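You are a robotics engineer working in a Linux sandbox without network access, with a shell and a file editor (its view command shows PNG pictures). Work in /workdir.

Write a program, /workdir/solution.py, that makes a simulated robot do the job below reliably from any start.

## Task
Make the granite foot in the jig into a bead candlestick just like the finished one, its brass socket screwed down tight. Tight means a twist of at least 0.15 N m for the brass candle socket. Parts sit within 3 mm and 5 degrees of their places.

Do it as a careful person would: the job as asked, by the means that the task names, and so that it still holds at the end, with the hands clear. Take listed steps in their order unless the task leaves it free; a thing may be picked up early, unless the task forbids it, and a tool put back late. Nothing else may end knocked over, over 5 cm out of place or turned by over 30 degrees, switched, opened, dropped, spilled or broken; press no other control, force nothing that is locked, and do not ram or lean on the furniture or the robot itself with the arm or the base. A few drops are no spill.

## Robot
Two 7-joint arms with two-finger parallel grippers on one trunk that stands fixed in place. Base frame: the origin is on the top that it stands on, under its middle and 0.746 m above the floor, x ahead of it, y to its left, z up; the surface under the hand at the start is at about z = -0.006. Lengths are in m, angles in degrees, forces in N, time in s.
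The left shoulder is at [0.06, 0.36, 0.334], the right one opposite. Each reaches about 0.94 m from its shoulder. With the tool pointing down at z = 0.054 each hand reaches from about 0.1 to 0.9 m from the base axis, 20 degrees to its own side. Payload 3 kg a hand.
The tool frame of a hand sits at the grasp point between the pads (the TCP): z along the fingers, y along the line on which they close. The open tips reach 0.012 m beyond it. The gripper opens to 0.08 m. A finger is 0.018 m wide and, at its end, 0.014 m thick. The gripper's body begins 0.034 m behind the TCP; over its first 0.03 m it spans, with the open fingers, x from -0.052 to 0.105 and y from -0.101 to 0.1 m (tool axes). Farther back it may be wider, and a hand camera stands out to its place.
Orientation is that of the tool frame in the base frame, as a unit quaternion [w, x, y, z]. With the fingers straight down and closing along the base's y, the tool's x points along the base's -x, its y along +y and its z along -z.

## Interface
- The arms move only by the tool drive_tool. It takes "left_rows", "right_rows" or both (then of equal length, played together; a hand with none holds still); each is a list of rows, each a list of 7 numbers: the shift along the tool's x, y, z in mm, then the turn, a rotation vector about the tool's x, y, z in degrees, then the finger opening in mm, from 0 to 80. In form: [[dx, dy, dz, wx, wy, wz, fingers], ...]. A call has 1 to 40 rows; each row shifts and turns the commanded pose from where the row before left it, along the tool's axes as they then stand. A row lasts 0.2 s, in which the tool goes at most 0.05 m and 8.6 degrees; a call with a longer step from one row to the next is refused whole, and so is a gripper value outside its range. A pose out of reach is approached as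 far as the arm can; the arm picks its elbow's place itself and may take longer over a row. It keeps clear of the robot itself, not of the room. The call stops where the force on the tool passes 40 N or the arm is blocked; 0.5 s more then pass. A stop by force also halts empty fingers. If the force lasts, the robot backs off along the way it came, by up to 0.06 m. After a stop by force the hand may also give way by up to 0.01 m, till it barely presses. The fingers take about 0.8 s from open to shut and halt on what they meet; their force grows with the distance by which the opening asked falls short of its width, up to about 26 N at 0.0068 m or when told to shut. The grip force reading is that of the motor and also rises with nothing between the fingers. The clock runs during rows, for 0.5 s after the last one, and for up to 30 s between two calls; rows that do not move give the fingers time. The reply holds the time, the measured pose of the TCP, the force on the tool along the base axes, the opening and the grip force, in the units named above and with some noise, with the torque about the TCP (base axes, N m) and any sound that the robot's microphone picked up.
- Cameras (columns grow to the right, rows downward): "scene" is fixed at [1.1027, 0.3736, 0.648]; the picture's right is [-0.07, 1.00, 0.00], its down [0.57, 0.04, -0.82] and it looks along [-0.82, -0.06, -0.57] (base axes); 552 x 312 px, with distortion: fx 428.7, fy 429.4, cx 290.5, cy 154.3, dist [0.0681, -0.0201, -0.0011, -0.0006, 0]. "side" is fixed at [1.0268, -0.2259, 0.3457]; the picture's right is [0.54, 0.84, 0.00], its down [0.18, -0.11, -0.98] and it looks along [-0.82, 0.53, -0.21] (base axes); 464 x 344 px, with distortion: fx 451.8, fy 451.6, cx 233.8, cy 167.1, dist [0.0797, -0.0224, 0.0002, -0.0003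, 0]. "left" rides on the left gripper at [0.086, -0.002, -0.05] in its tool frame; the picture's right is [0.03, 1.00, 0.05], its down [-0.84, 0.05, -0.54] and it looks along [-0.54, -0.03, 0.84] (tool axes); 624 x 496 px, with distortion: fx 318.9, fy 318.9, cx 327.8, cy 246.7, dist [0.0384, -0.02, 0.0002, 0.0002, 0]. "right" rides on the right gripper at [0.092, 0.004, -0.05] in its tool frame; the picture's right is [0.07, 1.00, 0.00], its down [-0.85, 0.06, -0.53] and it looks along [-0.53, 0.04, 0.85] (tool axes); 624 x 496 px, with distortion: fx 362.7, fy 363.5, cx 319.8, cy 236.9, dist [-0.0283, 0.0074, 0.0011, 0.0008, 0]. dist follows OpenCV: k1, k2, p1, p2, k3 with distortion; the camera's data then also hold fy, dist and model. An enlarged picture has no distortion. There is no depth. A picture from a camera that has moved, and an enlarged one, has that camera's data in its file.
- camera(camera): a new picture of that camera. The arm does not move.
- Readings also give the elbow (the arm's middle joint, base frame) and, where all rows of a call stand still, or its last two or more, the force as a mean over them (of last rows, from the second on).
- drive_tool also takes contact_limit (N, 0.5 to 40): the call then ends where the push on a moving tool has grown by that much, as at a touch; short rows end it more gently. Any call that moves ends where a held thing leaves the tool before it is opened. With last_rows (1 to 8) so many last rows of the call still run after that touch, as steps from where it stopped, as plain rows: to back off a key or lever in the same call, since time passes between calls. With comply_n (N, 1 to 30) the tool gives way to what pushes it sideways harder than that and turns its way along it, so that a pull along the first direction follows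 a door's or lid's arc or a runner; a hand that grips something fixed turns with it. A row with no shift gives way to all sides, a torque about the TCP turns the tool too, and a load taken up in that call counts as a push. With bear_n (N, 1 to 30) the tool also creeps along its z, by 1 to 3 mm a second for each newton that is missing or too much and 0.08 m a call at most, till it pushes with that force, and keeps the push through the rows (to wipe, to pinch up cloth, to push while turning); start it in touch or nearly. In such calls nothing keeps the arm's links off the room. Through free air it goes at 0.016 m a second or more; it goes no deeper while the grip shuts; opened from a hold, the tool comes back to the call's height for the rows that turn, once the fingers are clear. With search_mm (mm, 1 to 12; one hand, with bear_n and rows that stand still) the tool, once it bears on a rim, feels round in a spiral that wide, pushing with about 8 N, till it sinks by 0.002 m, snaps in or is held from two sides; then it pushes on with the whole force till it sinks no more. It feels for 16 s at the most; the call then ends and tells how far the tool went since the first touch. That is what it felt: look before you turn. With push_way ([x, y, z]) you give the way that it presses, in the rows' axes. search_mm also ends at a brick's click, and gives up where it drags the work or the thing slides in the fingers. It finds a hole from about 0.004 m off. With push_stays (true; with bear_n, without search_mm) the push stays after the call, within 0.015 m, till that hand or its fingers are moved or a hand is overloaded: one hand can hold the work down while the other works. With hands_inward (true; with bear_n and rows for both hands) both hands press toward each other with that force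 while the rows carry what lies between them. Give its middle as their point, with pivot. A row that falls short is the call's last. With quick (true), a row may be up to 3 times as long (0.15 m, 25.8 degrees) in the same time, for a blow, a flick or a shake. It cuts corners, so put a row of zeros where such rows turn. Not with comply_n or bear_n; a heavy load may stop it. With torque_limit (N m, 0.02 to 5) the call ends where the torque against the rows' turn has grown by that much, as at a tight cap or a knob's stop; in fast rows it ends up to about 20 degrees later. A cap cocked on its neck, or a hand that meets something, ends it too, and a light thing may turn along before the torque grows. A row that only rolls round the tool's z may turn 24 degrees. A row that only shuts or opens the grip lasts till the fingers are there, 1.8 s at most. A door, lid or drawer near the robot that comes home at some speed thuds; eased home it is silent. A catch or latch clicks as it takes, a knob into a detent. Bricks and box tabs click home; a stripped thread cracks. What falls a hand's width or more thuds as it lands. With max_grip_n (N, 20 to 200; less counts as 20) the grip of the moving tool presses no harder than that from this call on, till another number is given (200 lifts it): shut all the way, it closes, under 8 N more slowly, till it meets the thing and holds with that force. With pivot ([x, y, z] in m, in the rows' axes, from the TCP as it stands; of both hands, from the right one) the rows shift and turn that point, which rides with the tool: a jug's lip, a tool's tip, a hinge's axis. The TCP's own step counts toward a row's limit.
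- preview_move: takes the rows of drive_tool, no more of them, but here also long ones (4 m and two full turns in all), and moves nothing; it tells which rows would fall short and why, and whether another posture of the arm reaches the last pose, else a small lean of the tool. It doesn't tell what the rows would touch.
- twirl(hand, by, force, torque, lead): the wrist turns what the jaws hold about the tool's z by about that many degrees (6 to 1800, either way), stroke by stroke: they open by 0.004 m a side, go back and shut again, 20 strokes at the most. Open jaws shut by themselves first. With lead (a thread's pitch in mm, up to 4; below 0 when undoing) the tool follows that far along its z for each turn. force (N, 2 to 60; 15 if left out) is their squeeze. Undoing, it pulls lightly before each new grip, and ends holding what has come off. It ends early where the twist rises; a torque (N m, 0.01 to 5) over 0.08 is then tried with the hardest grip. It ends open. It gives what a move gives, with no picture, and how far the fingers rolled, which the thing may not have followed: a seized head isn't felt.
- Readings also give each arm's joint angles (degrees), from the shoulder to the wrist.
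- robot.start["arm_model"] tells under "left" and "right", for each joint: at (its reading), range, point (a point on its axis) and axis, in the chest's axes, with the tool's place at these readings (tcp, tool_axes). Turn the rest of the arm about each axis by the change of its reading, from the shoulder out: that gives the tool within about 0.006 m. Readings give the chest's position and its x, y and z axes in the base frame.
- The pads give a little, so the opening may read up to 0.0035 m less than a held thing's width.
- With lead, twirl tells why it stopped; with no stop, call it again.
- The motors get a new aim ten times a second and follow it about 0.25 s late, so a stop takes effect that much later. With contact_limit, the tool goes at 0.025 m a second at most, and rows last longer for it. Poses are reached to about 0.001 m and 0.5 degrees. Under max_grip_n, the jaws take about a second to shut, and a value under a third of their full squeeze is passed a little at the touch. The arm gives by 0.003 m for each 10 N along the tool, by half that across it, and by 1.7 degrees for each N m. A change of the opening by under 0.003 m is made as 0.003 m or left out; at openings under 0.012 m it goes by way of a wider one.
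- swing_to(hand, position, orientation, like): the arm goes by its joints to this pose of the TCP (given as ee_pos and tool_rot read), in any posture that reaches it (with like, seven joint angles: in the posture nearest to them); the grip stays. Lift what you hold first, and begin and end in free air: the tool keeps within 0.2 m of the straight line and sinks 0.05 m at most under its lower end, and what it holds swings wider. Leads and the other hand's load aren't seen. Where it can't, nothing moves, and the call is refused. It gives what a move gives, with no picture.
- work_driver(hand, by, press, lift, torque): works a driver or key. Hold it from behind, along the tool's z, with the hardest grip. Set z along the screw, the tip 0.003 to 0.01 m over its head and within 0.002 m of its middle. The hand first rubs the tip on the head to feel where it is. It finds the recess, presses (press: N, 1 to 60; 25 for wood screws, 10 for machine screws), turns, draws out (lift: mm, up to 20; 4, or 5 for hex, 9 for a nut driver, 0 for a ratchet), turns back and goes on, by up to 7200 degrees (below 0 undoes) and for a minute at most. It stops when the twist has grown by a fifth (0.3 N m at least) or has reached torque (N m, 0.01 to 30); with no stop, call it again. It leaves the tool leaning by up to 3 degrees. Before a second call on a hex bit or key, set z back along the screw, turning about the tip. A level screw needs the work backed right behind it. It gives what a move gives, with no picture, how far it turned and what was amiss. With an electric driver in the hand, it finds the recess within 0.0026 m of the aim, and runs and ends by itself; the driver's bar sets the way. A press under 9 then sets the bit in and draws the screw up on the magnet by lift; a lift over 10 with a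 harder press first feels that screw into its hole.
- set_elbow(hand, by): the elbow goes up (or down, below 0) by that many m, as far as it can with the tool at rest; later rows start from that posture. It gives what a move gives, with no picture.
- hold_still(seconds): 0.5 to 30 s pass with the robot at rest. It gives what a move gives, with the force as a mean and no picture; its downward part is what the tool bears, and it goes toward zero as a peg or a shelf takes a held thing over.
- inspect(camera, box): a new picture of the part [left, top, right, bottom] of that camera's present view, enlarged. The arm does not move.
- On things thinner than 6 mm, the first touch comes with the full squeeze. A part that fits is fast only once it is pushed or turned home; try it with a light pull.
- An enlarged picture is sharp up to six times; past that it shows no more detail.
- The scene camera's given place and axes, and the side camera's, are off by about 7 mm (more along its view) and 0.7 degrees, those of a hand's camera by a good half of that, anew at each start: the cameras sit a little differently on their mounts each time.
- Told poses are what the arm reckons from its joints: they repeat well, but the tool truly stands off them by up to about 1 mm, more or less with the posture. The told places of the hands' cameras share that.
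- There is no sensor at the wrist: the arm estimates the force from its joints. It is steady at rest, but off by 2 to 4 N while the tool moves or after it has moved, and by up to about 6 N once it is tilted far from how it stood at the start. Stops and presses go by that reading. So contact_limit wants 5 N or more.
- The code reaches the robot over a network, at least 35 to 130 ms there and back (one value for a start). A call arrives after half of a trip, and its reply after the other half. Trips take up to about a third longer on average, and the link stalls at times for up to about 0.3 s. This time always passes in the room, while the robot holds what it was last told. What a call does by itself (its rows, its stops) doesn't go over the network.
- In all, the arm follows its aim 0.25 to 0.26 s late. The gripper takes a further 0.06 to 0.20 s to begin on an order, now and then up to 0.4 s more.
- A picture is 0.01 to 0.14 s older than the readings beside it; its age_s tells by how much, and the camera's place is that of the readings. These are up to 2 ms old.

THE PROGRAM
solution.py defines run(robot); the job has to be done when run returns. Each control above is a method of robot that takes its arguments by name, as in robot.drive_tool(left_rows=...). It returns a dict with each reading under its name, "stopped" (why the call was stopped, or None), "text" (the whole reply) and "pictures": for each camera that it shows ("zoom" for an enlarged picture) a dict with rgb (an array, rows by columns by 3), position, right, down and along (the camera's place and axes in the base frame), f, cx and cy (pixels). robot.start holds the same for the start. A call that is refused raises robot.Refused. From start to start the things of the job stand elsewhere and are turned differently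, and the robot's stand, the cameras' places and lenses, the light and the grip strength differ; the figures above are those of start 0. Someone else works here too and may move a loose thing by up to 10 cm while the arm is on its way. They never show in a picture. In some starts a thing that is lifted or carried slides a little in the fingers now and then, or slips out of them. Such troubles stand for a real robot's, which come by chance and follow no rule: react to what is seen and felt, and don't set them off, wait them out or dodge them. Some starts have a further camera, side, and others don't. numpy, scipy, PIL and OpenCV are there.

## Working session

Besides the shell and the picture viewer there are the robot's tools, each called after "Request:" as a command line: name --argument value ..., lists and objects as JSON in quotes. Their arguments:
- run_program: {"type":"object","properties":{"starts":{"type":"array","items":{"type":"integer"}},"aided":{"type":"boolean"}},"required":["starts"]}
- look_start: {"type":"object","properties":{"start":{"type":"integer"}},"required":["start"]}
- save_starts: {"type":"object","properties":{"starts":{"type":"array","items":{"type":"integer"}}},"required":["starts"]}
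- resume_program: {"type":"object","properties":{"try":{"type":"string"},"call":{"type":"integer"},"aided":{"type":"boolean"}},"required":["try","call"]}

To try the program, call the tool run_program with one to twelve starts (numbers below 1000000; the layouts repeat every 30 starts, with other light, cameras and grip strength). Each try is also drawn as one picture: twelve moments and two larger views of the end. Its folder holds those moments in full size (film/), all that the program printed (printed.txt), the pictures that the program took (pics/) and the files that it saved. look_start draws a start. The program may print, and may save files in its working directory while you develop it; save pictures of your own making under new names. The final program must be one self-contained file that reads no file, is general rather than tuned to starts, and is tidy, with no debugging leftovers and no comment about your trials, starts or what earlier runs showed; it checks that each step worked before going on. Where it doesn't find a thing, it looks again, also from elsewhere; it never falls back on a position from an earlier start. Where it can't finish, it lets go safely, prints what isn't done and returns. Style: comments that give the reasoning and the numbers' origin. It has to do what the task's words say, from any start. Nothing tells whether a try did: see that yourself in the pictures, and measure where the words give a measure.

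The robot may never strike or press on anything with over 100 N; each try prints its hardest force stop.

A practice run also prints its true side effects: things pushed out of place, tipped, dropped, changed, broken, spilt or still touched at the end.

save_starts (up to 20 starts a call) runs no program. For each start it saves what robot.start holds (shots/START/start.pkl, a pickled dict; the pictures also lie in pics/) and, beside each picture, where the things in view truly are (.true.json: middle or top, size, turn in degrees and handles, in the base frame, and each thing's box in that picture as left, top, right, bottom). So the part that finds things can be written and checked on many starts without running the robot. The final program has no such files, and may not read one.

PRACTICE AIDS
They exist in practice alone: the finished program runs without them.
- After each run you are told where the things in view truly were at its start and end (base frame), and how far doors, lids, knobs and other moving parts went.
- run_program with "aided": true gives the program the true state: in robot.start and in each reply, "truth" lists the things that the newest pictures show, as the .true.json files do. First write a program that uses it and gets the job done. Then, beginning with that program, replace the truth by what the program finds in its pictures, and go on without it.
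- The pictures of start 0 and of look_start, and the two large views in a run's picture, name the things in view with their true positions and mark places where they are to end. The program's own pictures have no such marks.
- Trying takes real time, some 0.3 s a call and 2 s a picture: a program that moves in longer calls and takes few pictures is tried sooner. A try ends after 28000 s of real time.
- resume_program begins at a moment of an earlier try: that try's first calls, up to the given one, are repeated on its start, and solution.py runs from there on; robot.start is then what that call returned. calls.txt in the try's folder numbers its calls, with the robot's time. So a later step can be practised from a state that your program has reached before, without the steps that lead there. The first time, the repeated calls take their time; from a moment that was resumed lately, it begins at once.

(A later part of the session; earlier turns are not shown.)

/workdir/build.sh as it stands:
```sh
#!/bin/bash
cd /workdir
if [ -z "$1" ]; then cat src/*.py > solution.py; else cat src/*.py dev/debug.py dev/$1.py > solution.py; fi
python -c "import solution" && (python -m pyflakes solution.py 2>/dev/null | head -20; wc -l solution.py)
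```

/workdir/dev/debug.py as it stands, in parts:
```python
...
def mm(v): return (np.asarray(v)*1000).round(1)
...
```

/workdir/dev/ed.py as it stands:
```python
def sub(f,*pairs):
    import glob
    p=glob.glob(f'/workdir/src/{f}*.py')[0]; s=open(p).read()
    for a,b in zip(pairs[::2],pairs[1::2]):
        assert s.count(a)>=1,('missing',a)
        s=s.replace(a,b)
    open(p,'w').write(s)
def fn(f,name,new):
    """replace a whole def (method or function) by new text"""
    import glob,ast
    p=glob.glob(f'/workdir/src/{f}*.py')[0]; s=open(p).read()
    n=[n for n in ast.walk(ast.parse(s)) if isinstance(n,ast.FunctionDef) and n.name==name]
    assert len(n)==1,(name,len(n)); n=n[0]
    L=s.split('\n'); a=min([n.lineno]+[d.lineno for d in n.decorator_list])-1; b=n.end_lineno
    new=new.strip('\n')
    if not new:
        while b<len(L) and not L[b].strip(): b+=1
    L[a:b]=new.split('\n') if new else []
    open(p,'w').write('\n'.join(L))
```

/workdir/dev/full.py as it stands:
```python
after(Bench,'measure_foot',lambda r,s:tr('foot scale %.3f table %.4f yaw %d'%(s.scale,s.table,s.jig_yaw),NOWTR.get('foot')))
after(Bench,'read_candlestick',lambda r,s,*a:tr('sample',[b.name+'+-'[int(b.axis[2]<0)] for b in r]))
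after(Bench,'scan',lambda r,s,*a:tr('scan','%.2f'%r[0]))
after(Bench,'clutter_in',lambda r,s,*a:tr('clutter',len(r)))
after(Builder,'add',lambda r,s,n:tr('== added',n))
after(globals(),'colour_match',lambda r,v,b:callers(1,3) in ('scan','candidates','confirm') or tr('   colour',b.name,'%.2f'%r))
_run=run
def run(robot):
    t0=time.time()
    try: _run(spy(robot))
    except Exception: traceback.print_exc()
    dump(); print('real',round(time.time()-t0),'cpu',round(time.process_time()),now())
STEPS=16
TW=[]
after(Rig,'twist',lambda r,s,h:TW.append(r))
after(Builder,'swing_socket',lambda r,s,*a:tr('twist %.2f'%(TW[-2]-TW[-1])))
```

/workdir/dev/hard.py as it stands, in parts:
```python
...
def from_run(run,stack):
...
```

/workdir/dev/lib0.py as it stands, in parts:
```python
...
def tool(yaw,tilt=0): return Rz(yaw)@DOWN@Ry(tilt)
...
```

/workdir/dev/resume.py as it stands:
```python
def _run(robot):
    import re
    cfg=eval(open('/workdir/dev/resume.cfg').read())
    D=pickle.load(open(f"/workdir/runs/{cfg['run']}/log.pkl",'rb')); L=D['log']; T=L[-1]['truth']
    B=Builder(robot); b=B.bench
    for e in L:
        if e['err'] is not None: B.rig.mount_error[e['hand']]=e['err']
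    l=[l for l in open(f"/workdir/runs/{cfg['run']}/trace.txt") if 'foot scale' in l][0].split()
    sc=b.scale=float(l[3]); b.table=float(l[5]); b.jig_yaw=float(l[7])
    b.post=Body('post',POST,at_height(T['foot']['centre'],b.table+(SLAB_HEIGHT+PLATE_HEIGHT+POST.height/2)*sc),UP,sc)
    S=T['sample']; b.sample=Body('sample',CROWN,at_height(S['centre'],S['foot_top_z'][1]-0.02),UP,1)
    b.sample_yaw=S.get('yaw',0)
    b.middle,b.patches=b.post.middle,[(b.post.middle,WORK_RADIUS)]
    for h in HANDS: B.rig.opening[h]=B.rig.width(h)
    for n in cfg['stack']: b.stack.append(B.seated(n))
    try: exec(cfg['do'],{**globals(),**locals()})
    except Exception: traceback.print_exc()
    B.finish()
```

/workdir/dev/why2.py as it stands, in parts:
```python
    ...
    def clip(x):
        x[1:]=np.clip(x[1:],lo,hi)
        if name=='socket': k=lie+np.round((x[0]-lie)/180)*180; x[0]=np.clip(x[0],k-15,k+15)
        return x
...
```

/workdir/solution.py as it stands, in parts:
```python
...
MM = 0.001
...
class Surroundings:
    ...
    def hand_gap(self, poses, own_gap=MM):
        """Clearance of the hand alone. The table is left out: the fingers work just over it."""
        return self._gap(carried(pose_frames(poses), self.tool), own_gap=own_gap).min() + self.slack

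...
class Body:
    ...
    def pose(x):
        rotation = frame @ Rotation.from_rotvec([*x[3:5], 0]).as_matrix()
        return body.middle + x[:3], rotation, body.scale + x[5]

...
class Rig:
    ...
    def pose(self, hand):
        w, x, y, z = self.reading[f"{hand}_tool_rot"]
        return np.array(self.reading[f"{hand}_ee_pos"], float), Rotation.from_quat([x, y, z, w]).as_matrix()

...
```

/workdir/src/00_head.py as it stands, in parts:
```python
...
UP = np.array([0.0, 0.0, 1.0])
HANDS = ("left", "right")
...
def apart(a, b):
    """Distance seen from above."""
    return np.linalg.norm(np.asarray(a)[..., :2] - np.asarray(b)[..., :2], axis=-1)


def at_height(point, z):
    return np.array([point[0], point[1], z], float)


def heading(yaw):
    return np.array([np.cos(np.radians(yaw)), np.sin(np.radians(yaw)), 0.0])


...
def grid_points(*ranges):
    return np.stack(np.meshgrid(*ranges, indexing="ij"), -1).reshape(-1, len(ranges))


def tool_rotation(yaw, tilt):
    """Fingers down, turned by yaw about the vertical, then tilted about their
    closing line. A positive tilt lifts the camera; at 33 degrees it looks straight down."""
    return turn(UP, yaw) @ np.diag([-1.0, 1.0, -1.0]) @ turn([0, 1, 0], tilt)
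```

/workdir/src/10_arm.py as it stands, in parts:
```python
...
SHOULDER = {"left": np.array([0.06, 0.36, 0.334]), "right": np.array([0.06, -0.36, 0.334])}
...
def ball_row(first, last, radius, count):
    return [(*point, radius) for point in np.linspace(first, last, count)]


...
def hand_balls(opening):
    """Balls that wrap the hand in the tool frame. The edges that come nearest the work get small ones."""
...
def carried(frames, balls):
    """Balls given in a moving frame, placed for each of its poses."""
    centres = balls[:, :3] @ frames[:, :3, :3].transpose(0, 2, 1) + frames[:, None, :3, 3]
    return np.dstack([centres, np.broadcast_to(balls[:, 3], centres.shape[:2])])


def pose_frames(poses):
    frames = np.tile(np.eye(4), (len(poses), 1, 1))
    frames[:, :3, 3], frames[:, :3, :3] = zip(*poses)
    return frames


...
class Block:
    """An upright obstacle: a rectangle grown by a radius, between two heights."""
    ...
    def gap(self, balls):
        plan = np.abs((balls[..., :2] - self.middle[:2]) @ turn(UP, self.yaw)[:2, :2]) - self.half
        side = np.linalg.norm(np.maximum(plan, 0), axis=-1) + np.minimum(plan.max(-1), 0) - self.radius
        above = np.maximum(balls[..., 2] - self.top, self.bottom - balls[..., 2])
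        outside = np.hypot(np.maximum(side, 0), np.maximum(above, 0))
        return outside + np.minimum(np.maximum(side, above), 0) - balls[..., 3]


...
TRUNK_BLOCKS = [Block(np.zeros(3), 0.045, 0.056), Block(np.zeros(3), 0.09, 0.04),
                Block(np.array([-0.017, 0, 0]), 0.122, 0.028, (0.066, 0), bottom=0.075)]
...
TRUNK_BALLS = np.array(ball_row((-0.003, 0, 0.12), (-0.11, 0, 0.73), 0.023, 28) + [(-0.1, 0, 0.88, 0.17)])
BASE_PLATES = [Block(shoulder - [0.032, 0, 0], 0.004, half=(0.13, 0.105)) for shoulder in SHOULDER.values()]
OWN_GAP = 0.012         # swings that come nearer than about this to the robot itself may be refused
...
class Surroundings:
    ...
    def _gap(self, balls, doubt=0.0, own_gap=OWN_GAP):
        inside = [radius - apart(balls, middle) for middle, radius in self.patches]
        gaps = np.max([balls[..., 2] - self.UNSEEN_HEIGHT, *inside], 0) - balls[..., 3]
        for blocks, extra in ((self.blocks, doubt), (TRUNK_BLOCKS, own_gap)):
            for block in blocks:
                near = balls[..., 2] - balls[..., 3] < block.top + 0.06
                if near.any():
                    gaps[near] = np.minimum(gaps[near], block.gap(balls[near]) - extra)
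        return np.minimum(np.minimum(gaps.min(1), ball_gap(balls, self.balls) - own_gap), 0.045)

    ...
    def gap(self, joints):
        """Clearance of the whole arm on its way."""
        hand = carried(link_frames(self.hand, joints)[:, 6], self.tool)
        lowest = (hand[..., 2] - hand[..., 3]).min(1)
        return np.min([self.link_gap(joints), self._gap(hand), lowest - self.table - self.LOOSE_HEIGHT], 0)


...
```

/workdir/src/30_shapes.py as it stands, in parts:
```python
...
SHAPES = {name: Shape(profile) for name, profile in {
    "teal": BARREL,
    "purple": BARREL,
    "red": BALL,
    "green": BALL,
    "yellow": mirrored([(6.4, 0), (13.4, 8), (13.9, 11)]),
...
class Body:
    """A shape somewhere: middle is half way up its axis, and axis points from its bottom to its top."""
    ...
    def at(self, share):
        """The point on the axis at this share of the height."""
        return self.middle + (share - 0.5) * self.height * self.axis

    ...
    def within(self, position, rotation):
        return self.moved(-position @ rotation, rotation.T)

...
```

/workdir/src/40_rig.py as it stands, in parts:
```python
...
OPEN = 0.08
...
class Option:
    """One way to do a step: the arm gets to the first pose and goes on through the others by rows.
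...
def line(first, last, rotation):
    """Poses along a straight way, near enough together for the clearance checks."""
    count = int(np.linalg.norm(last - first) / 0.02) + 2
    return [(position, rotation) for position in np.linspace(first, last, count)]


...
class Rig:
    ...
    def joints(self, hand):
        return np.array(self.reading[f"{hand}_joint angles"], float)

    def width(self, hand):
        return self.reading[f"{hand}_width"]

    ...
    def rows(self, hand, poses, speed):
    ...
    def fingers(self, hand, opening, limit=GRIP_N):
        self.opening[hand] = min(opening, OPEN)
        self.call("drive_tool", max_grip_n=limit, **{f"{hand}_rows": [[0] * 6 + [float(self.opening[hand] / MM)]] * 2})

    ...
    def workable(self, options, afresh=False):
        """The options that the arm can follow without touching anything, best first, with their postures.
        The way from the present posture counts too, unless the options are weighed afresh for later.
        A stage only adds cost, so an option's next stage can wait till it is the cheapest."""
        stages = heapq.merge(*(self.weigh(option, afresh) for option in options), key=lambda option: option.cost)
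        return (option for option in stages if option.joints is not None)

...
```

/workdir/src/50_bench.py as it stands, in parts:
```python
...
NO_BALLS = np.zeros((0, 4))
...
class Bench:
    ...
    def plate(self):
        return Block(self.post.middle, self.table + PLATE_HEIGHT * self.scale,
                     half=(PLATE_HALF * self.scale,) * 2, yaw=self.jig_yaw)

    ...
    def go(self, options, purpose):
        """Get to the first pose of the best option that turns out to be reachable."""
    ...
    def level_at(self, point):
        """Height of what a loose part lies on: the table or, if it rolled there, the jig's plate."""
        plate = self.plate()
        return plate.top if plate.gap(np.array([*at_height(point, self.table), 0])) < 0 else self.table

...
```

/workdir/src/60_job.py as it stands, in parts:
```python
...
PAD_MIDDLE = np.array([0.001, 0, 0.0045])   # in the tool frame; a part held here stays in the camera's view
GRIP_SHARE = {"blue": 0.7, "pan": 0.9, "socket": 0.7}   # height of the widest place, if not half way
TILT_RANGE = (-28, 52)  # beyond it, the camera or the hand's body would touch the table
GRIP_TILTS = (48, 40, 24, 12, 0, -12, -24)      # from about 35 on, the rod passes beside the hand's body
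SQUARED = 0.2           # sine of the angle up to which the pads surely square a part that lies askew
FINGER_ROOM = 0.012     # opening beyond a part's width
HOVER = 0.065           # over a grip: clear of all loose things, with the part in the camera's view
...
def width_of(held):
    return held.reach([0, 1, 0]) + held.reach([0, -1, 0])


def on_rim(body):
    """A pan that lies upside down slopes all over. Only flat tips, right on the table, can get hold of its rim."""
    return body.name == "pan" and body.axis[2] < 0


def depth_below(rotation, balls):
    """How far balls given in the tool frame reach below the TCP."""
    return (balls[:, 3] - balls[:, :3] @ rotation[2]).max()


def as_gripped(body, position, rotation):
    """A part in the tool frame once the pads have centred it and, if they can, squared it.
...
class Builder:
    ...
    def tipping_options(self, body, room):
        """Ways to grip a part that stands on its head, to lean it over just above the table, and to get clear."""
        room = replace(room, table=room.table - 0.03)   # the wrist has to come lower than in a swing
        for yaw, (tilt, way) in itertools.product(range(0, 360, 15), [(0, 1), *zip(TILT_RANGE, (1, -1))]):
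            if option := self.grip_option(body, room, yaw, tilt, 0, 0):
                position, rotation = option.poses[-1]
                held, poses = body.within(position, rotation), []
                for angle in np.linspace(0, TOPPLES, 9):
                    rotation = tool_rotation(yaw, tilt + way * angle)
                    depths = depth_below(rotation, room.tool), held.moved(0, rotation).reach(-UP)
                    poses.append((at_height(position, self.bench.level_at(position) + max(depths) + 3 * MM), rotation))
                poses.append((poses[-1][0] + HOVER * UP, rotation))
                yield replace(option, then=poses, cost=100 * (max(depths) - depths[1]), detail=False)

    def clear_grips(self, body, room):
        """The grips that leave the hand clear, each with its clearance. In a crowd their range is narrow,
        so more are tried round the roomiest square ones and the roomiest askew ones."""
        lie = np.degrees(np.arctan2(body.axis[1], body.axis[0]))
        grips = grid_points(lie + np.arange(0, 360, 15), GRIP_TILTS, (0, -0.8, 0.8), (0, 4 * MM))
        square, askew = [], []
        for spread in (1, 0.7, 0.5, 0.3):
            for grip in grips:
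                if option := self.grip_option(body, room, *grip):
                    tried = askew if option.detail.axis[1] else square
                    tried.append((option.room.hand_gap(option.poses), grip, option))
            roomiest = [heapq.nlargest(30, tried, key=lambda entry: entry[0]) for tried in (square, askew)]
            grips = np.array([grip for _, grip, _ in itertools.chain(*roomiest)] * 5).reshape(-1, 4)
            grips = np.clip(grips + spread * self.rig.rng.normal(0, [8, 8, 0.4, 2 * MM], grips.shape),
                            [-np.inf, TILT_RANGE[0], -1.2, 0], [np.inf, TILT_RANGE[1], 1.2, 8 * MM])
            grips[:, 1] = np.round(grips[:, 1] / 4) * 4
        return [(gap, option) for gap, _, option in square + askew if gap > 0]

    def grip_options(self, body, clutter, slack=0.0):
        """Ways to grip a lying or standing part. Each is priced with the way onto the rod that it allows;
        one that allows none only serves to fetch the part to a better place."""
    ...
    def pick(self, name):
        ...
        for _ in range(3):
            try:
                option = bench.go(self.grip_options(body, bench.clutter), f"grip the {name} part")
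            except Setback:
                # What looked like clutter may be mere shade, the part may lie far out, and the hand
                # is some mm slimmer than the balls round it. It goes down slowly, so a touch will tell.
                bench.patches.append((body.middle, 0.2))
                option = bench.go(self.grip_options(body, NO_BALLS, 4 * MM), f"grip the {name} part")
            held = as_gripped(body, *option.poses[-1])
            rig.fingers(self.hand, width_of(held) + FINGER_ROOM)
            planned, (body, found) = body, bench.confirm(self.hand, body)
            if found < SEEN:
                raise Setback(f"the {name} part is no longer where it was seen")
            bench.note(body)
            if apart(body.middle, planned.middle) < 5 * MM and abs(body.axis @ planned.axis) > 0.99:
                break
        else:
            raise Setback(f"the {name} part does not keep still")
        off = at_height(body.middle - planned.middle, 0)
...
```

```bash
cd /workdir && grep "!!\|went" runs/054_start215/trace.txt | cut -c1-420 | head -50
```

```text
345/2 went look down left cost 0.3 tilt 33 30 [52. 27. -5. 64. 34. 96. 79.] gap 45.0 
368/12 went look down right cost 11.0 tilt 33 0 [  3. -49.   3. 158.   5. 104.   4.] gap 45.0 
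399/17 !! call<swing swing_to was refused: it found no way there; nothing moved
399/17 !! missed swing left [  56.   45.   24.   97.   17.   41. -104.] now [ 49.  38.  21. 100.  16.  44. -92.]
399/17 !! travel<travel the left arm would not swing there
399/17 !! call<swing swing_to was refused: it found no way there; nothing moved
399/17 !! missed swing left [ 44.  49.  37. 102.   2.  32. -86.] now [ 49.  38.  21. 100.  16.  44. -92.]
399/17 !! travel<travel the left arm would not swing there
403/17 !! call<swing swing_to was refused: it found no way there; nothing moved
403/17 !! missed swing left [55. 46. 20. 99. 55. 47. 52.] now [ 51.  42.  21.  99.  35.  45. -20.]
403/17 !! travel<travel the left arm would not swing there
407/17 !! cannot follow left [ 30.  54.  46. 101. -12.  39. -86.] goal [ 30.  54.  46. 102. -12.  39. -86.] linkgap 34.9 own 8.5 6 left hand would fall short: row 4, 5, 6 (row 4: the arm would meet the robot's body; short by 0.003 m and 0.0 degrees; no clear posture reaches the last pose from here; it does with the tool turned by [-11.0, 28.0, 0.0] degrees about the base axes)
426/17 !! cannot follow right [ 13.   3.  14. 170.  -0.  59.   1.] goal [ 13.   3.  14. 170.  -0.  59.   1.] linkgap 13.3 own 8.5 4 right hand would fall short: row 1, 2, 3, 4 (row 1: the arm would meet the robot's body; short by 0.011 m and 0.0 degrees; no clear posture reaches the last pose from here; it does with the tool turned by [-7.0, 13.0, 0.0] degrees about the base axes)
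440/17 !! missed swing left [ -7.  -0.   5. 113.  28.  84.  19.] now [-22.  -0.  19. 114.  28.  84.  19.]
447/17 !! cannot follow left [71. 54. -4. 78. 50. 76. 46.] goal [72. 54. -4. 78. 51. 76. 46.] linkgap 18.0 own 4.4 4 left hand would fall short: row 2, 3, 4 (row 2: the arm would meet the robot's body; short by 0.013 m and 0.0 degrees; no clear posture reaches the last pose from here; it does with the tool turned by [-15.0, 20.0, 16.0] degrees about the base axes)
448/17 !! cannot follow left [74. 45. -8. 95. 65. 63. 47.] goal [ 77.  45. -12.  95.  67.  64.  46.] linkgap 11.2 own 7.8 5 left hand would fall short: row 3, 4, 5 (row 3: the arm would meet the robot's body; short by 0.011 m and 0.0 degrees; no clear posture reaches the last pose from here; it does with the tool turned by [-21.0, 14.0, 16.0] degrees about the base axes)
452/17 !! cannot follow left [ 28.  54.  47. 107.  31.  31.  64.] goal [ 28.  54.  46. 107.  32.  32.  64.] linkgap 22.5 own 7.3 5 left hand would fall short: row 4, 5 (row 4: the arm would meet the robot's body; short by 0.016 m and 0.0 degrees; no clear posture reaches the last pose from here; it does with the tool turned by [-8.0, 13.0, 0.0] degrees about the base axes)
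452/17 !! go<pick could not get into place to grip the yellow part: the arm would not get through
465/17 !! cannot follow left [ 28.  55.  45. 105.  29.  36.  64.] goal [ 29.  55.  45. 105.  29.  36.  64.] linkgap 16.5 own 8.5 5 left hand would fall short: row 4, 5 (row 4: the arm would meet the robot's body; short by 0.015 m and 0.0 degrees; no clear posture reaches the last pose from here; it does with the tool turned by [-7.0, 13.0, 0.0] degrees about the base axes)
468/17 !! cannot follow left [ 53.  43.  18. 103.  60.  47.  48.] goal [ 52.  43.  18. 103.  60.  47.  49.] linkgap 20.9 own 8.1 5 left hand would fall short: row 4, 5 (row 4: the arm would meet the robot's body; short by 0.015 m and 0.0 degrees; no clear posture reaches the last pose from here; it does with the tool turned by [-8.0, 13.0, 0.0] degrees about the base axes)
472/17 !! call<swing swing_to was refused: it found no way there; nothing moved
472/17 !! missed swing left [ 28.  65.  57.  99. -34.  41. -68.] now [ 13.  19.  43. 110.  10.  42. -53.]
472/17 !! travel<travel the left arm would not swing there
493/17 !! cannot follow right [ 45.   4. -15. 168.   1.  59.  -1.] goal [ 54.   5. -23. 168.   2.  60.  -2.] linkgap 20.8 own 8.5 4 right hand would fall short: row 2, 3, 4 (row 2: the arm would meet the robot's body; short by 0.004 m and 0.0 degrees; no clear posture reaches the last pose from here; it does with the tool turned by [-7.0, 13.0, 0.0] degrees about the base axes)
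509/17 !! call<swing swing_to was refused: it found no way there; nothing moved
509/17 !! missed swing left [  59.   43.   20.  101.   24.   36. -101.] now [  23.   12.   16.  114.   17.   53. -108.]
509/17 !! travel<travel the left arm would not swing there
513/17 !! missed swing left [ 52.  -1.   5. 118.   5.  66. -26.] now [ 36.  -1.  21. 119.   5.  65. -26.]
529/17 !! cannot follow right [-20.  13.  47. 160. -12.  64.  10.] goal [-24.  14.  49. 160. -12.  64.  10.] linkgap 17.7 own 7.9 5 right hand would fall short: row 4, 5 (row 4: the arm would meet the robot's body; short by 0.01 m and 0.0 degrees; no clear posture reaches the last pose from here; it does with the tool turned by [-8.0, 13.0, 0.0] degrees about the base axes)
545/17 !! call<swing swing_to was refused: it found no way there; nothing moved
545/17 !! missed swing left [ 34.  55.  47. 102. -15.  34. -77.] now [ 41.  -1.  34. 125.   4.  43. -69.]
545/17 !! travel<travel the left arm would not swing there
562/17 !! cannot follow right [ 55.   3. -25. 168.   1.  57.  -1.] goal [ 68.   3. -37. 168.   2.  57.  -2.] linkgap 29.7 own 7.7 4 right hand would fall short: row 2, 3, 4 (row 2: the arm would meet the robot's body; short by 0.006 m and 0.0 degrees; no clear posture reaches the last pose from here; it does with the tool turned by [-23.0, 11.0, 16.0] degrees about the base axes)
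562/17 !! go<pick could not get into place to grip the yellow part: the arm would not get through
564/17 went look down right cost 10.5 tilt 33 30 [ 29. -46.  -2. 156.  -2. 102.  -2.] gap 45.0 
586/22 !! cannot follow right [103.  19. -64. 162.  19.  65. -17.] goal [103.  19. -64. 163.  19.  65. -17.] linkgap 21.2 own 8.5 5 right hand would fall short: row 4, 5 (row 4: the arm would meet the robot's body; short by 0.017 m and 0.0 degrees; no clear posture reaches the last pose from here; it does with the tool turned by [-8.0, 13.0, 0.0] degrees about the base axes)
591/22 !! cannot follow right [ 19.   4.  11. 168.  -1.  60.   1.] goal [ 15.   4.  15. 169.  -2.  60.   1.] linkgap 22.8 own 8.7 4 right hand would fall short: row 2, 3, 4 (row 2: the arm would meet the robot's body; short by 0.008 m and 0.0 degrees; no clear posture reaches the last pose from here; it does with the tool turned by [-8.0, 13.0, 0.0] degrees about the base axes)
607/22 !! call<swing swing_to was refused: it found no way there; nothing moved
607/22 !! missed swing left [54. 46. 21. 99. 55. 48. 52.] now [ 14.   9.  16. 104.  44.  53.  32.]
607/22 !! travel<travel the left arm would not swing there
609/22 !! call<swing swing_to was refused: it found no way there; nothing moved
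609/22 !! missed swing left [ 32.  57.  46. 103.  27.  34.  67.] now [ 26.  36.  38. 102.  21.  39.  56.]
609/22 !! travel<travel the left arm would not swing there
614/22 !! call<swing swing_to was refused: it found no way there; nothing moved
614/22 !! missed swing left [  55.   45.   24.   99.   18.   41. -104.] now [ 38.  24.  24. 108.  15.  46. -73.]
614/22 !! travel<travel the left arm would not swing there
631/22 !! cannot follow right [117.  30. -74. 163.  32.  68. -27.] goal [118.  33. -75. 163.  35.  69. -29.] linkgap 26.6 own 8.0 5 right hand would fall short: row 3, 4, 5 (row 3: the arm would meet the robot's body; short by 0.006 m and 0.0 degrees; no clear posture reaches the last pose from here; it does with the tool turned by [-7.0, 13.0, 0.0] degrees about the base axes)
656/22 !! cannot follow left [ 81.  39. -12. 107.  82.  52.  46.] goal [ 84.  40. -16. 107.  83.  54.  46.] linkgap 37.2 own 5.0 5 left hand would fall short: row 3, 4, 5 (row 3: the arm would meet the robot's body; short by 0.011 m and 0.0 degrees; no clear posture reaches the last pose from here; it does with the tool turned by [-24.0, 8.0, 16.0] degrees about the base axes)
660/22 !! cannot follow left [45. 60. 32. 79. 22. 67. 58.] goal [45. 60. 33. 79. 22. 67. 58.] linkgap 6.8 own 4.3 4 left hand would fall short: row 1, 2, 3, 4 (row 1: the arm would meet the robot's body; short by 0.011 m and 0.0 degrees; no clear posture reaches the last pose from here; it does with the tool turned by [-7.0, 10.0, 8.0] degrees about the base axes)
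660/22 !! go<pick could not get into place to grip the yellow part: the arm would not get through
```

```bash
cd /workdir && cat dev/exp_own.py | cut -c1-200
```

```text
rig=B.rig; hand='left'; P=np.array([0.1925,-0.3955,0.014])
rig.fingers(hand,0.044)
for j1 in (-110,-158):
  b.travel('right',np.r_[j1,RESTING[1:]]); print('right',rig.joints('right'))
  room=b.room(hand,hand_balls(0.044),other_joints=rig.joints('right')); room.blocks=[]
  for yaw,tilt in [(-133,-28),(-133,-15),(-150,-28),(-170,-28),(47,40),(30,40),(10,40),(47,20)]:
    R=tool_rotation(yaw,tilt); p=P-R@PAD_MIDDLE; s=p+[0.13,0.1,0.13]
    try: b.go([Option(b.room(hand),[(s,R)])],'test') if j1==-110 else b.travel(hand,next(rig.workable([Option(b.room(hand),[(s,R)])])).joints)
    except Setback as e: print(yaw,tilt,e); continue
    poses=[(q,R) for q in np.linspace(s,p+0.06*UP,6)[1:]]+[(p+z*UP,R) for z in (0.04,0.02,0)]
    t=robot.preview_move(**rig.rows(hand,poses,1.0))['text']
    track,_=follow(hand,rig.joints(hand),poses)
    print(yaw,tilt,track[0,-1].round(),'hand',[round(room.hand_gap([q],0)*1e3) for q in poses],'link',(room.link_gap(track[0])*1e3+12).round(),'\n   ',t[:420])
```

```bash
cd /workdir && cat > dev/exp_own2.py <<'EOF'
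rig=B.rig; hand='left'; S=at_height(SHOULDER['right'],0)
print({h:(rig.width(h),rig.mounted[h].eye.round(3)) for h in HANDS})
rig.fingers(hand,0.04)
room=b.room(hand,hand_balls(0.04)); room.blocks=[]
for az,tilt,z in [(30,52,.012),(30,40,.012),(30,60,.02),(30,70,.03),(30,20,.012),(30,-28,.012),(30,-35,.02),(30,-12,.012),(60,52,.012),(60,-28,.012),(90,52,.012),(90,60,.02),(90,-28,.012),(90,20,.012),(5,52,.012),(5,-28,.012)]:
    R=tool_rotation(az if tilt>0 else az+180,tilt); s=S+0.2*heading(az)+0.16*UP
    try: b.go([Option(b.room(hand),[(s,R)])],'test')
    except Setback as e: print(az,tilt,e); continue
    rs=np.arange(0.18,0.06,-0.004)
    poses=[(S+0.19*heading(az)+z*UP,R)]+[(S+r*heading(az)+z*UP,R) for r in rs]
    t=robot.preview_move(**rig.rows(hand,poses,1.0))['text']
    m=re.search(r'\(row (\d+): ([^;]*); short by ([\d.]+)',t)
    if not m: print(az,tilt,t[:200]); continue
    k=int(m[1])-1; r=apart(poses[k][0],S)+float(m[3]); pose=(S+r*heading(az)+z*UP,R)
    balls=carried(pose_frames([pose]),room.tool)[0]; G=np.array([blk.gap(balls) for blk in TRUNK_BLOCKS]); i,j=np.unravel_index(G.argmin(),G.shape)
    print(az,tilt,'row',k,m[2],'r %.0f'%(r*1e3),'gap %.1f'%(G.min()*1e3),'block',i,'ball',mm(room.tool[j]),'per block',mm(G.min(1)[-3:]))
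EOF
echo "dict(run='053_start215',stack=['teal','cream','red'],do=open('/workdir/dev/exp_own2.py').read())" > dev/resume.cfg; ./build.sh res
```

```text
2317 solution.py
```

Request:
resume_program --try "052_start215" --call 207 --aided true

```text
start 215: the program ran to its end; ended at 406 s after 46 calls; force stops 0; side effects: none; picture: runs/055_start215/film.png
truly, at the start (base frame, m): teal clay bead middle [0.339, -0.428, 0.006], turned 91.0 degrees; cream clay bead middle [0.318, -0.337, 0.003], turned 48.0 degrees; red clay bead middle [0.604, -0.156, 0.008], turned 114.0 degrees; yellow clay bead middle [0.234, -0.289, 0.004], turned 27.0 degrees; blue clay bead middle [0.221, -0.191, 0.004], turned -14.0 degrees; enamel drip pan middle [0.432, -0.056, -0.001], turned 94.0 degrees; brass candle socket middle [0.266, -0.174, 0.007], turned 141.0 degrees; finished candlestick middle [0.492, -0.491, 0.083], turned 180.0 degrees; sample sign middle [0.399, -0.536, 0.011], turned 126.0 degrees; granite foot middle [0.401, -0.248, 0.08], turned 142.0 degrees; green clay bead middle [0.549, -0.318, 0.008], turned 148.0 degrees; purple clay bead middle [0.655, -0.391, 0.006], turned 125.0 degrees
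truly, at the end (base frame, m): teal clay bead middle [0.401, -0.248, 0.041], turned 63.0 degrees; cream clay bead middle [0.401, -0.248, 0.064], turned 93.0 degrees; red clay bead middle [0.402, -0.248, 0.088], turned 44.0 degrees; yellow clay bead middle [0.147, -0.311, 0.004], turned 28.0 degrees; blue clay bead middle [0.221, -0.191, 0.004], turned -14.0 degrees; enamel drip pan middle [0.432, -0.056, -0.001], turned 94.0 degrees; brass candle socket middle [0.266, -0.174, 0.007], turned 141.0 degrees
{'left': (0.039, array([ 0.086,  0.006, -0.05 ])), 'right': (0.0423, array([ 0.095,  0.002, -0.05 ]))}
30 52 row 16 the arm would meet the robot's body r 125 gap 29.6 block 6 ball [ 3. 27.  5.  8.] per block [29.6 38.4 37.4]
30 40 row 11 the arm would meet the robot's body r 146 gap 32.9 block 7 ball [100.   0. -71.  24.] per block [50.7 32.9 33. ]
30 60 row 20 the arm would meet the robot's body r 110 gap 14.7 block 6 ball [ 3. 27.  5.  8.] per block [14.7 37.6 39.5]
30 70 row 18 the arm would meet the robot's body r 117 gap 21.7 block 6 ball [ 3. 27.  5.  8.] per block [21.7 44.5 48.5]
30 20 row 1 the arm would meet the robot's body r 184 gap 28.4 block 7 ball [100.   0. -71.  24.] per block [46.9 28.4 32.3]
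30 -28 row 15 the arm would meet the robot's body r 128 gap 33.1 block 6 ball [-48. -16. -50.   6.] per block [33.1 41.2 45.2]
30 -35 row 17 the arm would meet the robot's body r 122 gap 27.1 block 6 ball [ -3. -27.   5.   8.] per block [27.1 43.5 47.5]
30 -12 row 11 the arm would meet the robot's body r 146 gap 28.1 block 6 ball [-48. -16. -50.   6.] per block [28.1 41.6 45.6]
60 52 row 16 the arm would meet the robot's body r 125 gap 25.0 block 6 ball [ 3. 27.  5.  8.] per block [25.  38.4 37.4]
60 -28 row 15 the arm would meet the robot's body r 129 gap 29.7 block 6 ball [ -3. -27.   5.   8.] per block [29.7 42.2 46.2]
90 52 could not get into place to test: no posture is clear
90 60 could not get into place to test: no posture is clear
90 -28 row 16 the arm would meet the robot's body r 126 gap 23.0 block 6 ball [ -3. -27.   5.   8.] per block [23.  39.1 43.2]
90 20 row 2 the arm would meet the robot's body r 181 gap 25.4 block 7 ball [100.   0. -71.  24.] per block [42.4 25.4 29.3]
5 52 row 16 the arm would meet the robot's body r 124 gap 34.5 block 6 ball [ 3. 27.  5.  8.] per block [34.5 37.5 36.4]
5 -28 row 16 the arm would meet the other arm r 126 gap 36.1 block 6 ball [-48. -16. -50.   6.] per block [36.1 39.2 43.2]
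real 43 cpu 1 406/2
```

```bash
cd /workdir
cat > dev/exp_own2.py <<'EOF'
rig=B.rig
def probe(hand,S,az,start_tilt,cases,r0=0.2):
    room=b.room(hand,hand_balls(0.04)); room.blocks=[]
    rot=lambda tilt: tool_rotation(az if start_tilt>0 else az+180,tilt)
    try: b.go([Option(b.room(hand),[(S+r0*heading(az)+0.17*UP,rot(start_tilt))])],'test')
    except Setback as e: print(az,e); return
    rig.fingers(hand,0.04)
    for tilt,z in cases:
        R=rot(tilt); poses=[(S+r*heading(az)+z*UP,R) for r in np.arange(r0-0.04,r0-0.15,-0.003)]
        rows=rig.rows(hand,poses[1:],1.0)[hand+'_rows'][-len(poses)+2:]
        p0,R0=rig.pose(hand)
        rows=[[*(poses[1][0]-p0)@R0/MM,*Rotation.from_matrix(R0.T@R).as_rotvec(degrees=True),40]]+rows
        t=robot.preview_move(**{hand+'_rows':np.array(rows).tolist()})['text']
        m=re.search(r'\(row (\d+): ([^;]*); short by ([\d.]+)',t)
        if not m: print(az,tilt,z,t[:80]); continue
        k=int(m[1]); r=apart(poses[k][0],S)+float(m[3]); pose=(S+r*heading(az)+z*UP,R)
        print(az,tilt,z,'row',k,m[2][14:],'short',m[3],'r %.0f'%(r*1e3),'model gap %.0f'%(room.hand_gap([pose],0)*1e3))
S=at_height(SHOULDER['right'],0)
probe('left',S,45,55,[(52,.009),(55,.011),(57,.013),(59,.016),(61,.018),(63,.02),(63,0.01),(63,0.0),(75,.04),(75,.07),(75,.1),(75,.15),(75,.2),(75,.25)])
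print('mast')
for az in (-45,0): probe('left',np.zeros(3),az,45,[(40,.01),(52,.01),(59,.016),(70,.05),(70,.1),(70,.2)],0.18)
probe('right',np.zeros(3),-60,-20,[(-12,.01),(-28,.01)],0.18)
EOF
./build.sh res
```

```text
2317 solution.py
```

Request:
resume_program --try "052_start215" --call 207 --aided true

```text
start 215: the program ran to its end; ended at 386 s after 51 calls; force stops 0; side effects: none; picture: runs/056_start215/film.png
truly, at the start (base frame, m): teal clay bead middle [0.339, -0.428, 0.006], turned 91.0 degrees; cream clay bead middle [0.318, -0.337, 0.003], turned 48.0 degrees; red clay bead middle [0.604, -0.156, 0.008], turned 114.0 degrees; yellow clay bead middle [0.234, -0.289, 0.004], turned 27.0 degrees; blue clay bead middle [0.221, -0.191, 0.004], turned -14.0 degrees; enamel drip pan middle [0.432, -0.056, -0.001], turned 94.0 degrees; brass candle socket middle [0.266, -0.174, 0.007], turned 141.0 degrees; finished candlestick middle [0.492, -0.491, 0.083], turned 180.0 degrees; sample sign middle [0.399, -0.536, 0.011], turned 126.0 degrees; granite foot middle [0.401, -0.248, 0.08], turned 142.0 degrees; green clay bead middle [0.549, -0.318, 0.008], turned 148.0 degrees; purple clay bead middle [0.655, -0.391, 0.006], turned 125.0 degrees
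truly, at the end (base frame, m): teal clay bead middle [0.401, -0.248, 0.041], turned 63.0 degrees; cream clay bead middle [0.401, -0.248, 0.064], turned 93.0 degrees; red clay bead middle [0.402, -0.248, 0.088], turned 44.0 degrees; yellow clay bead middle [0.147, -0.311, 0.004], turned 28.0 degrees; blue clay bead middle [0.221, -0.191, 0.004], turned -14.0 degrees; enamel drip pan middle [0.432, -0.056, -0.001], turned 94.0 degrees; brass candle socket middle [0.266, -0.174, 0.007], turned 141.0 degrees
45 52 0.009 row 13 meet the robot's body short 0.003 r 124 model gap 26
45 55 0.011 row 15 meet the robot's body short 0.004 r 119 model gap 21
45 57 0.013 row 17 meet the robot's body short 0.006 r 115 model gap 17
45 59 0.016 row 18 meet the robot's body short 0.006 r 112 model gap 14
45 61 0.018 row 19 meet the robot's body short 0.005 r 108 model gap 10
45 63 0.02 row 20 meet the robot's body short 0.005 r 105 model gap 7
45 63 0.01 row 20 meet the robot's body short 0.005 r 105 model gap 7
45 63 0.0 row 20 meet the robot's body short 0.005 r 105 model gap 7
45 75 0.04 row 16 meet the robot's body short 0.005 r 117 model gap 19
45 75 0.07 row 16 meet the robot's body short 0.005 r 117 model gap 25
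45 75 0.1 row 16 meet the robot's body short 0.005 r 117 model gap 45
45 75 0.15 row 16 meet the robot's body short 0.003 r 115 model gap 45
45 75 0.2 row 28 meet the other arm short 0.003 r 79 model gap 12
45 75 0.25 row 29 meet the other arm short 0.003 r 76 model gap 8
mast
-45 40 0.01 row 28 meet the robot's body short 0.003 r 59 model gap -17
-45 52 0.01 row 36 meet the robot's body short 0.006 r 38 model gap -22
-45 59 0.016 row 34 meet the robot's body short 0.005 r 43 model gap -18
-45 70 0.05 row 27 meet the robot's body short 0.004 r 63 model gap 1
-45 70 0.1 row 36 meet the robot's body short 0.005 r 37 model gap -30
-45 70 0.2 every row is in reach
0 40 0.01 row 29 meet the robot's body short 0.005 r 58 model gap -17
0 52 0.01 row 36 meet the robot's body short 0.005 r 37 model gap -23
0 59 0.016 row 35 meet the robot's body short 0.005 r 40 model gap -20
0 70 0.05 row 28 meet the robot's body short 0.006 r 62 model gap 0
0 70 0.1 row 36 meet the robot's body short 0.005 r 37 model gap -12
0 70 0.2 every row is in reach
-60 -12 0.01 row 1 meet the robot's body short 0.113 r 250 model gap -10
-60 -28 0.01 row 1 meet the robot's body short 0.144 r 281 model gap -33
real 34 cpu 1 385/2
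```

```bash
cd /workdir/dev && cat > e.py <<'EOF'
from ed import *
sub('10', '''BASE_PLATES = [''', '''# Previews show that the robot itself stays this far from its pedestals, except just over the table.
KEEP_OUT = [Block(shoulder, 0.16, 0.095, bottom=0.035) for shoulder in SHOULDER.values()]
BASE_PLATES = [''',
'''((self.blocks, doubt), (TRUNK_BLOCKS, own_gap)):''', '''((self.blocks, doubt), (TRUNK_BLOCKS, own_gap), (KEEP_OUT, 0)):''')
EOF
PYTHONPATH=. python e.py
cat > ring.py <<'EOF'
from hard import *
n=sys.argv[1]
for az in eval(sys.argv[2]):
  for r in eval(sys.argv[3]):
    B=from_run('053_start215',[]); b=B.bench; sh=SHAPES[n]
    b.loose={n:Body(n,sh,at_height(SHOULDER['right']+r*MM*heading(az),b.table+sh.height*b.scale/2),UP,b.scale)}
    t0=time.time()
    for slack in (0,4*MM):
        o=next(B.rig.workable(B.grip_options(b.loose[n],NO_BALLS,slack),afresh=True),None)
        if o: break
    if not o: print(az,r,'NONE %.0fs'%(time.time()-t0),flush=True); continue
    print(az,r,o.hand,'slack'*bool(slack),'c%.1f'%o.cost,'tilt',tilt(o),'in tool',(b.loose[n].within(*o.poses[-1]).middle*1e3).round(),'rTCP %.0f'%(apart(o.poses[-1][0],SHOULDER['right'])*1e3),'gap %.1f'%((o.room.hand_gap(o.poses)-slack)*1e3),o.joints.round().astype(int),'%.0fs'%(time.time()-t0),flush=True)
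EOF
python ring.py yellow "[30]" "[100,110,118,125,135,150]" 2>&1 | tail
```

```text
30 100 NONE 10s
30 110 NONE 10s
30 118 left slack c14.1 tilt 52 in tool [-2.  0.  7.] rTCP 121 gap -2.0 [68 69  1 50 37 98 43] 10s
30 125 left  c5.1 tilt 52 in tool [-2. -0.  6.] rTCP 128 gap 5.0 [66 70  2 49 35 99 43] 6s
30 135 left  c2.9 tilt 48 in tool [-1.  0.  7.] rTCP 138 gap 9.0 [70 59 -2 67 39 88 40] 6s
30 150 left  c2.2 tilt 40 in tool [-1. -0.  7.] rTCP 153 gap 13.1 [59 54 16 77 20 75 46] 7s
```

```bash
cd /workdir && grep -n "KEEP_OUT" src/*.py && grep -n "tool_with\|width_of\|TILT_RANGE" src/*.py | cut -c1-170; cat dev/ed.py
```

```text
src/10_arm.py:177:KEEP_OUT = [Block(shoulder, 0.16, 0.095, bottom=0.035) for shoulder in SHOULDER.values()]
src/10_arm.py:207:        for blocks, extra in ((self.blocks, doubt), (TRUNK_BLOCKS, own_gap), (KEEP_OUT, 0)):
src/60_job.py:9:TILT_RANGE = (-28, 52)  # beyond it, the camera or the hand's body would touch the table
src/60_job.py:23:def width_of(held):
src/60_job.py:46:def tool_with(held):
src/60_job.py:48:    return hand_balls(width_of(held) + FINGER_ROOM)
src/60_job.py:103:            return Option(replace(room, tool=np.vstack([tool_with(held), [*PAD_MIDDLE, 0.01]])),
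src/60_job.py:110:        for yaw, (tilt, way) in itertools.product(range(0, 360, 15), [(0, 1), *zip(TILT_RANGE, (1, -1))]):
src/60_job.py:135:                            [-np.inf, TILT_RANGE[0], -1.2, 0], [np.inf, TILT_RANGE[1], 1.2, 8 * MM])
src/60_job.py:169:            rig.fingers(self.hand, width_of(held) + FINGER_ROOM)
src/60_job.py:188:        narrowest = min(2 * held.radius, held.height) if held.axis[1] else width_of(held)   # askew, it may turn
src/60_job.py:189:        if not narrowest - 5 * MM < shut < width_of(held) + 2 * MM:     # the pads give by up to 3.5 mm
src/60_job.py:190:            rig.fingers(self.hand, width_of(held) + FINGER_ROOM)
src/60_job.py:223:        rooms = [bench.room(hand, tool_with(self.held), self.held.name) for hand in HANDS]
src/60_job.py:239:        room = bench.room(self.hand, tool_with(held), held.name, bench.wide_clutter)
src/60_job.py:281:        balls = carried(pose_frames([pose]), tool_with(held))[0]
src/60_job.py:289:        room = bench.room(hand, tool_with(held), held.name)
def sub(f,*pairs):
    import glob
    p=glob.glob(f'/workdir/src/{f}*.py')[0]; s=open(p).read()
    for a,b in zip(pairs[::2],pairs[1::2]):
        assert s.count(a)>=1,('missing',a)
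        s=s.replace(a,b)
    open(p,'w').write(s)
def fn(f,name,new):
    """replace a whole def (method or function) by new text"""
    import glob,ast
    p=glob.glob(f'/workdir/src/{f}*.py')[0]; s=open(p).read()
    n=[n for n in ast.walk(ast.parse(s)) if isinstance(n,ast.FunctionDef) and n.name==name]
    assert len(n)==1,(name,len(n)); n=n[0]
    L=s.split('\n'); a=min([n.lineno]+[d.lineno for d in n.decorator_list])-1; b=n.end_lineno
    new=new.strip('\n')
    if not new:
        while b<len(L) and not L[b].strip(): b+=1
    L[a:b]=new.split('\n') if new else []
    open(p,'w').write('\n'.join(L))
```

```bash
cd /workdir/dev && cat > e.py <<'EOF'
from ed import *
sub('60', '''TILT_RANGE = (-28, 52)  # beyond it, the camera or the hand's body would touch the table
''', '''TILT_RANGE = (-28, 52)  # beyond it, the camera or the hand's body is lower than the fingertips
FLATTEST = 60           # tilt at which the tips still get down to a large bead's waist
''',
'''self.grip_option(body, room, yaw, tilt, 0, 0):''', '''self.grip_option(body, room, yaw, tilt):''',
'''            held = as_gripped(body, *option.poses[-1])
            rig.fingers(self.hand, width_of(held) + FINGER_ROOM)
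''', '''            held, opening = as_gripped(body, *option.poses[-1]), opening_for(body.within(*option.poses[-1]))
            rig.fingers(self.hand, opening)
''',
'''            rig.fingers(self.hand, width_of(held) + FINGER_ROOM)
''', '''            rig.fingers(self.hand, opening)
''')
fn('60','tool_with','''
def opening_for(part):
    """The opening that clears a part given in the tool frame."""
    return width_of(part) + 2 * abs(part.middle[1]) + FINGER_ROOM


def tool_with(part):
    """Balls round the hand as it takes this part or lets go of it."""
    return hand_balls(opening_for(part))
''')
fn('60','grip_option','''
    def grip_option(self, body, room, yaw, tilt, slant=0, higher=0, side=0):
        """The way down to a part with this turn of the hand, or None if the pads would not hold it.
        A way that slants gets under the mast's bracket, and a higher grip over the jig's plate.
        To one side of the part, the hand opens wide, and one finger rakes it out of a corner."""
        rotation = tool_rotation(yaw, tilt)
        askew = min(abs(body.axis @ rotation[:, 1]), 1)
        widest = body.at(0.5 if askew > SQUARED else GRIP_SHARE.get(body.name, 0.5))
        aside = np.array([0, side / 2, 0]) * (OPEN - opening_for(body.within(body.middle, rotation)))
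        position = widest - rotation @ (PAD_MIDDLE + aside)
        tips = np.abs(rotation[2]) @ [0.009, 0, 0.012]
        level = self.bench.level_at(body.middle)
        lowest = max(tips + 1.5 * MM, depth_below(rotation, room.tool) + 0.5 * MM)
        position[2] = max(position[2], level + lowest) + higher
        if position[2] - tips < max(widest[2] - 2.5 * MM, level + 2 * MM) and not (tilt and on_rim(body)):
            between = ball_row(PAD_MIDDLE - aside, PAD_MIDDLE, 0.01, 2)     # nothing else may be caught
            cost = 1.5 * abs(slant) + 500 * higher + 4 * abs(side) + 5 * askew * np.sqrt(1 - askew ** 2)
            return Option(replace(room, tool=np.vstack([tool_with(body.within(position, rotation)), between])),
                          line(position + HOVER * (UP + slant * heading(yaw)), position, rotation),
                          cost + max(tilt - TILT_RANGE[1], 0) / 2, as_gripped(body, position, rotation))
''')
fn('60','clear_grips','''
    def clear_grips(self, body, room):
        """The grips that leave the hand clear, each with its clearance. In a crowd their range is narrow,
        so more are tried round the roomiest square ones and the roomiest askew ones."""
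        lie = np.degrees(np.arctan2(body.axis[1], body.axis[0]))
        sides = (0, -1, 1) if room.slack else (0,)      # raking is a last resort, like the slack
        grips = grid_points(lie + np.arange(0, 360, 15), GRIP_TILTS, (0, -0.8, 0.8), (0, 4 * MM), sides)
        square, askew = [], []
        for spread in (1, 0.7, 0.5, 0.3):
            for grip in grips:
                if option := self.grip_option(body, room, *grip):
                    tried = askew if option.detail.axis[1] else square
                    tried.append((option.room.hand_gap(option.poses), grip, option))
            roomiest = [heapq.nlargest(30, tried, key=lambda entry: entry[0]) for tried in (square, askew)]
            grips = np.array([grip for _, grip, _ in itertools.chain(*roomiest)] * 5).reshape(-1, 5)
            grips = np.clip(grips + spread * self.rig.rng.normal(0, [8, 8, 0.4, 2 * MM, 0], grips.shape),
                            [-np.inf, TILT_RANGE[0], -1.2, 0, -1], [np.inf, FLATTEST, 1.2, 8 * MM, 1])
            grips[:, 1] = np.round(grips[:, 1] / 4) * 4
        return [(gap, option) for gap, _, option in square + askew if gap > 0]
''')
EOF
PYTHONPATH=. python e.py
(python ring.py yellow "[30]" "[96,100,104,110,118,125,135]" > o1.txt 2>&1 &  python ring.py red "[30,80]" "[100,105,110,120]" > o2.txt 2>&1; wait); tail -12 o1.txt o2.txt 2>/dev/null || (tail -n 12 o1.txt; tail -n 12 o2.txt)
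```

```text
30 96 NONE 19s
30 100 right slack c22.4 tilt 56 in tool [ -4. -20.   8.] rTCP 116 gap -1.3 [-72  36  66 158 -22  69  34] 19s
30 104 right slack c13.6 tilt 56 in tool [ -4. -20.   8.] rTCP 121 gap 1.6 [  2  10   6 161  14  65   4] 20s
30 110 left slack c9.2 tilt 52 in tool [ -2. -20.   6.] rTCP 126 gap 3.3 [ 80  61 -22  69  59  94  37] 21s
30 118 left  c7.3 tilt 56 in tool [-4.  0.  8.] rTCP 122 gap 5.4 [ 62  37  14 112 104  34  34] 6s
30 125 left  c5.5 tilt 52 in tool [-2.  0.  6.] rTCP 129 gap 4.8 [ 52  40  27 111 102  21  34] 7s
30 135 left  c2.9 tilt 48 in tool [-1.  0.  7.] rTCP 138 gap 9.0 [70 59 -2 67 39 88 40] 7s
30 100 right slack c24.4 tilt 56 in tool [ -3. -18.   7.] rTCP 115 gap -2.0 [  1   9   8 161  12  65   4] 19s
30 105 left slack c11.7 tilt 60 in tool [-6. 18.  8.] rTCP 114 gap 5.7 [ 48  44  23 104  73  44  43] 19s
30 110 left  c8.1 tilt 60 in tool [-5. -0.  8.] rTCP 114 gap 6.6 [ 49  42  24 108  78  42  40] 6s
30 120 left  c6.0 tilt 56 in tool [-1.  0.  6.] rTCP 124 gap 7.8 [ 45  43  32 110  82  29  40] 7s
80 100 right slack c17.1 tilt 60 in tool [ -5. -18.   8.] rTCP 109 gap 0.7 [ 78  11  -1 159   6  70   1] 19s
80 105 right slack c11.7 tilt 60 in tool [ -6. -18.   8.] rTCP 114 gap 4.0 [ 78  10  -2 161   8  69   1] 20s
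80 110 right  c7.9 tilt 60 in tool [-5.  0.  8.] rTCP 114 gap 6.5 [ 70   9   1 163   5  68   1] 6s
80 120 right  c6.3 tilt 56 in tool [-1.  0.  6.] rTCP 124 gap 7.6 [ 72   7  -5 166  11  63   1] 7s
```

```bash
cd /workdir && echo "dict(run='053_start215',stack=['teal','cream','red'],do='B.add(\"yellow\")')" > dev/resume.cfg; (cat dev/full.py dev/resume.py; echo "STEPS=5") > dev/res.py; ./build.sh res
```

```text
2330 solution.py
```

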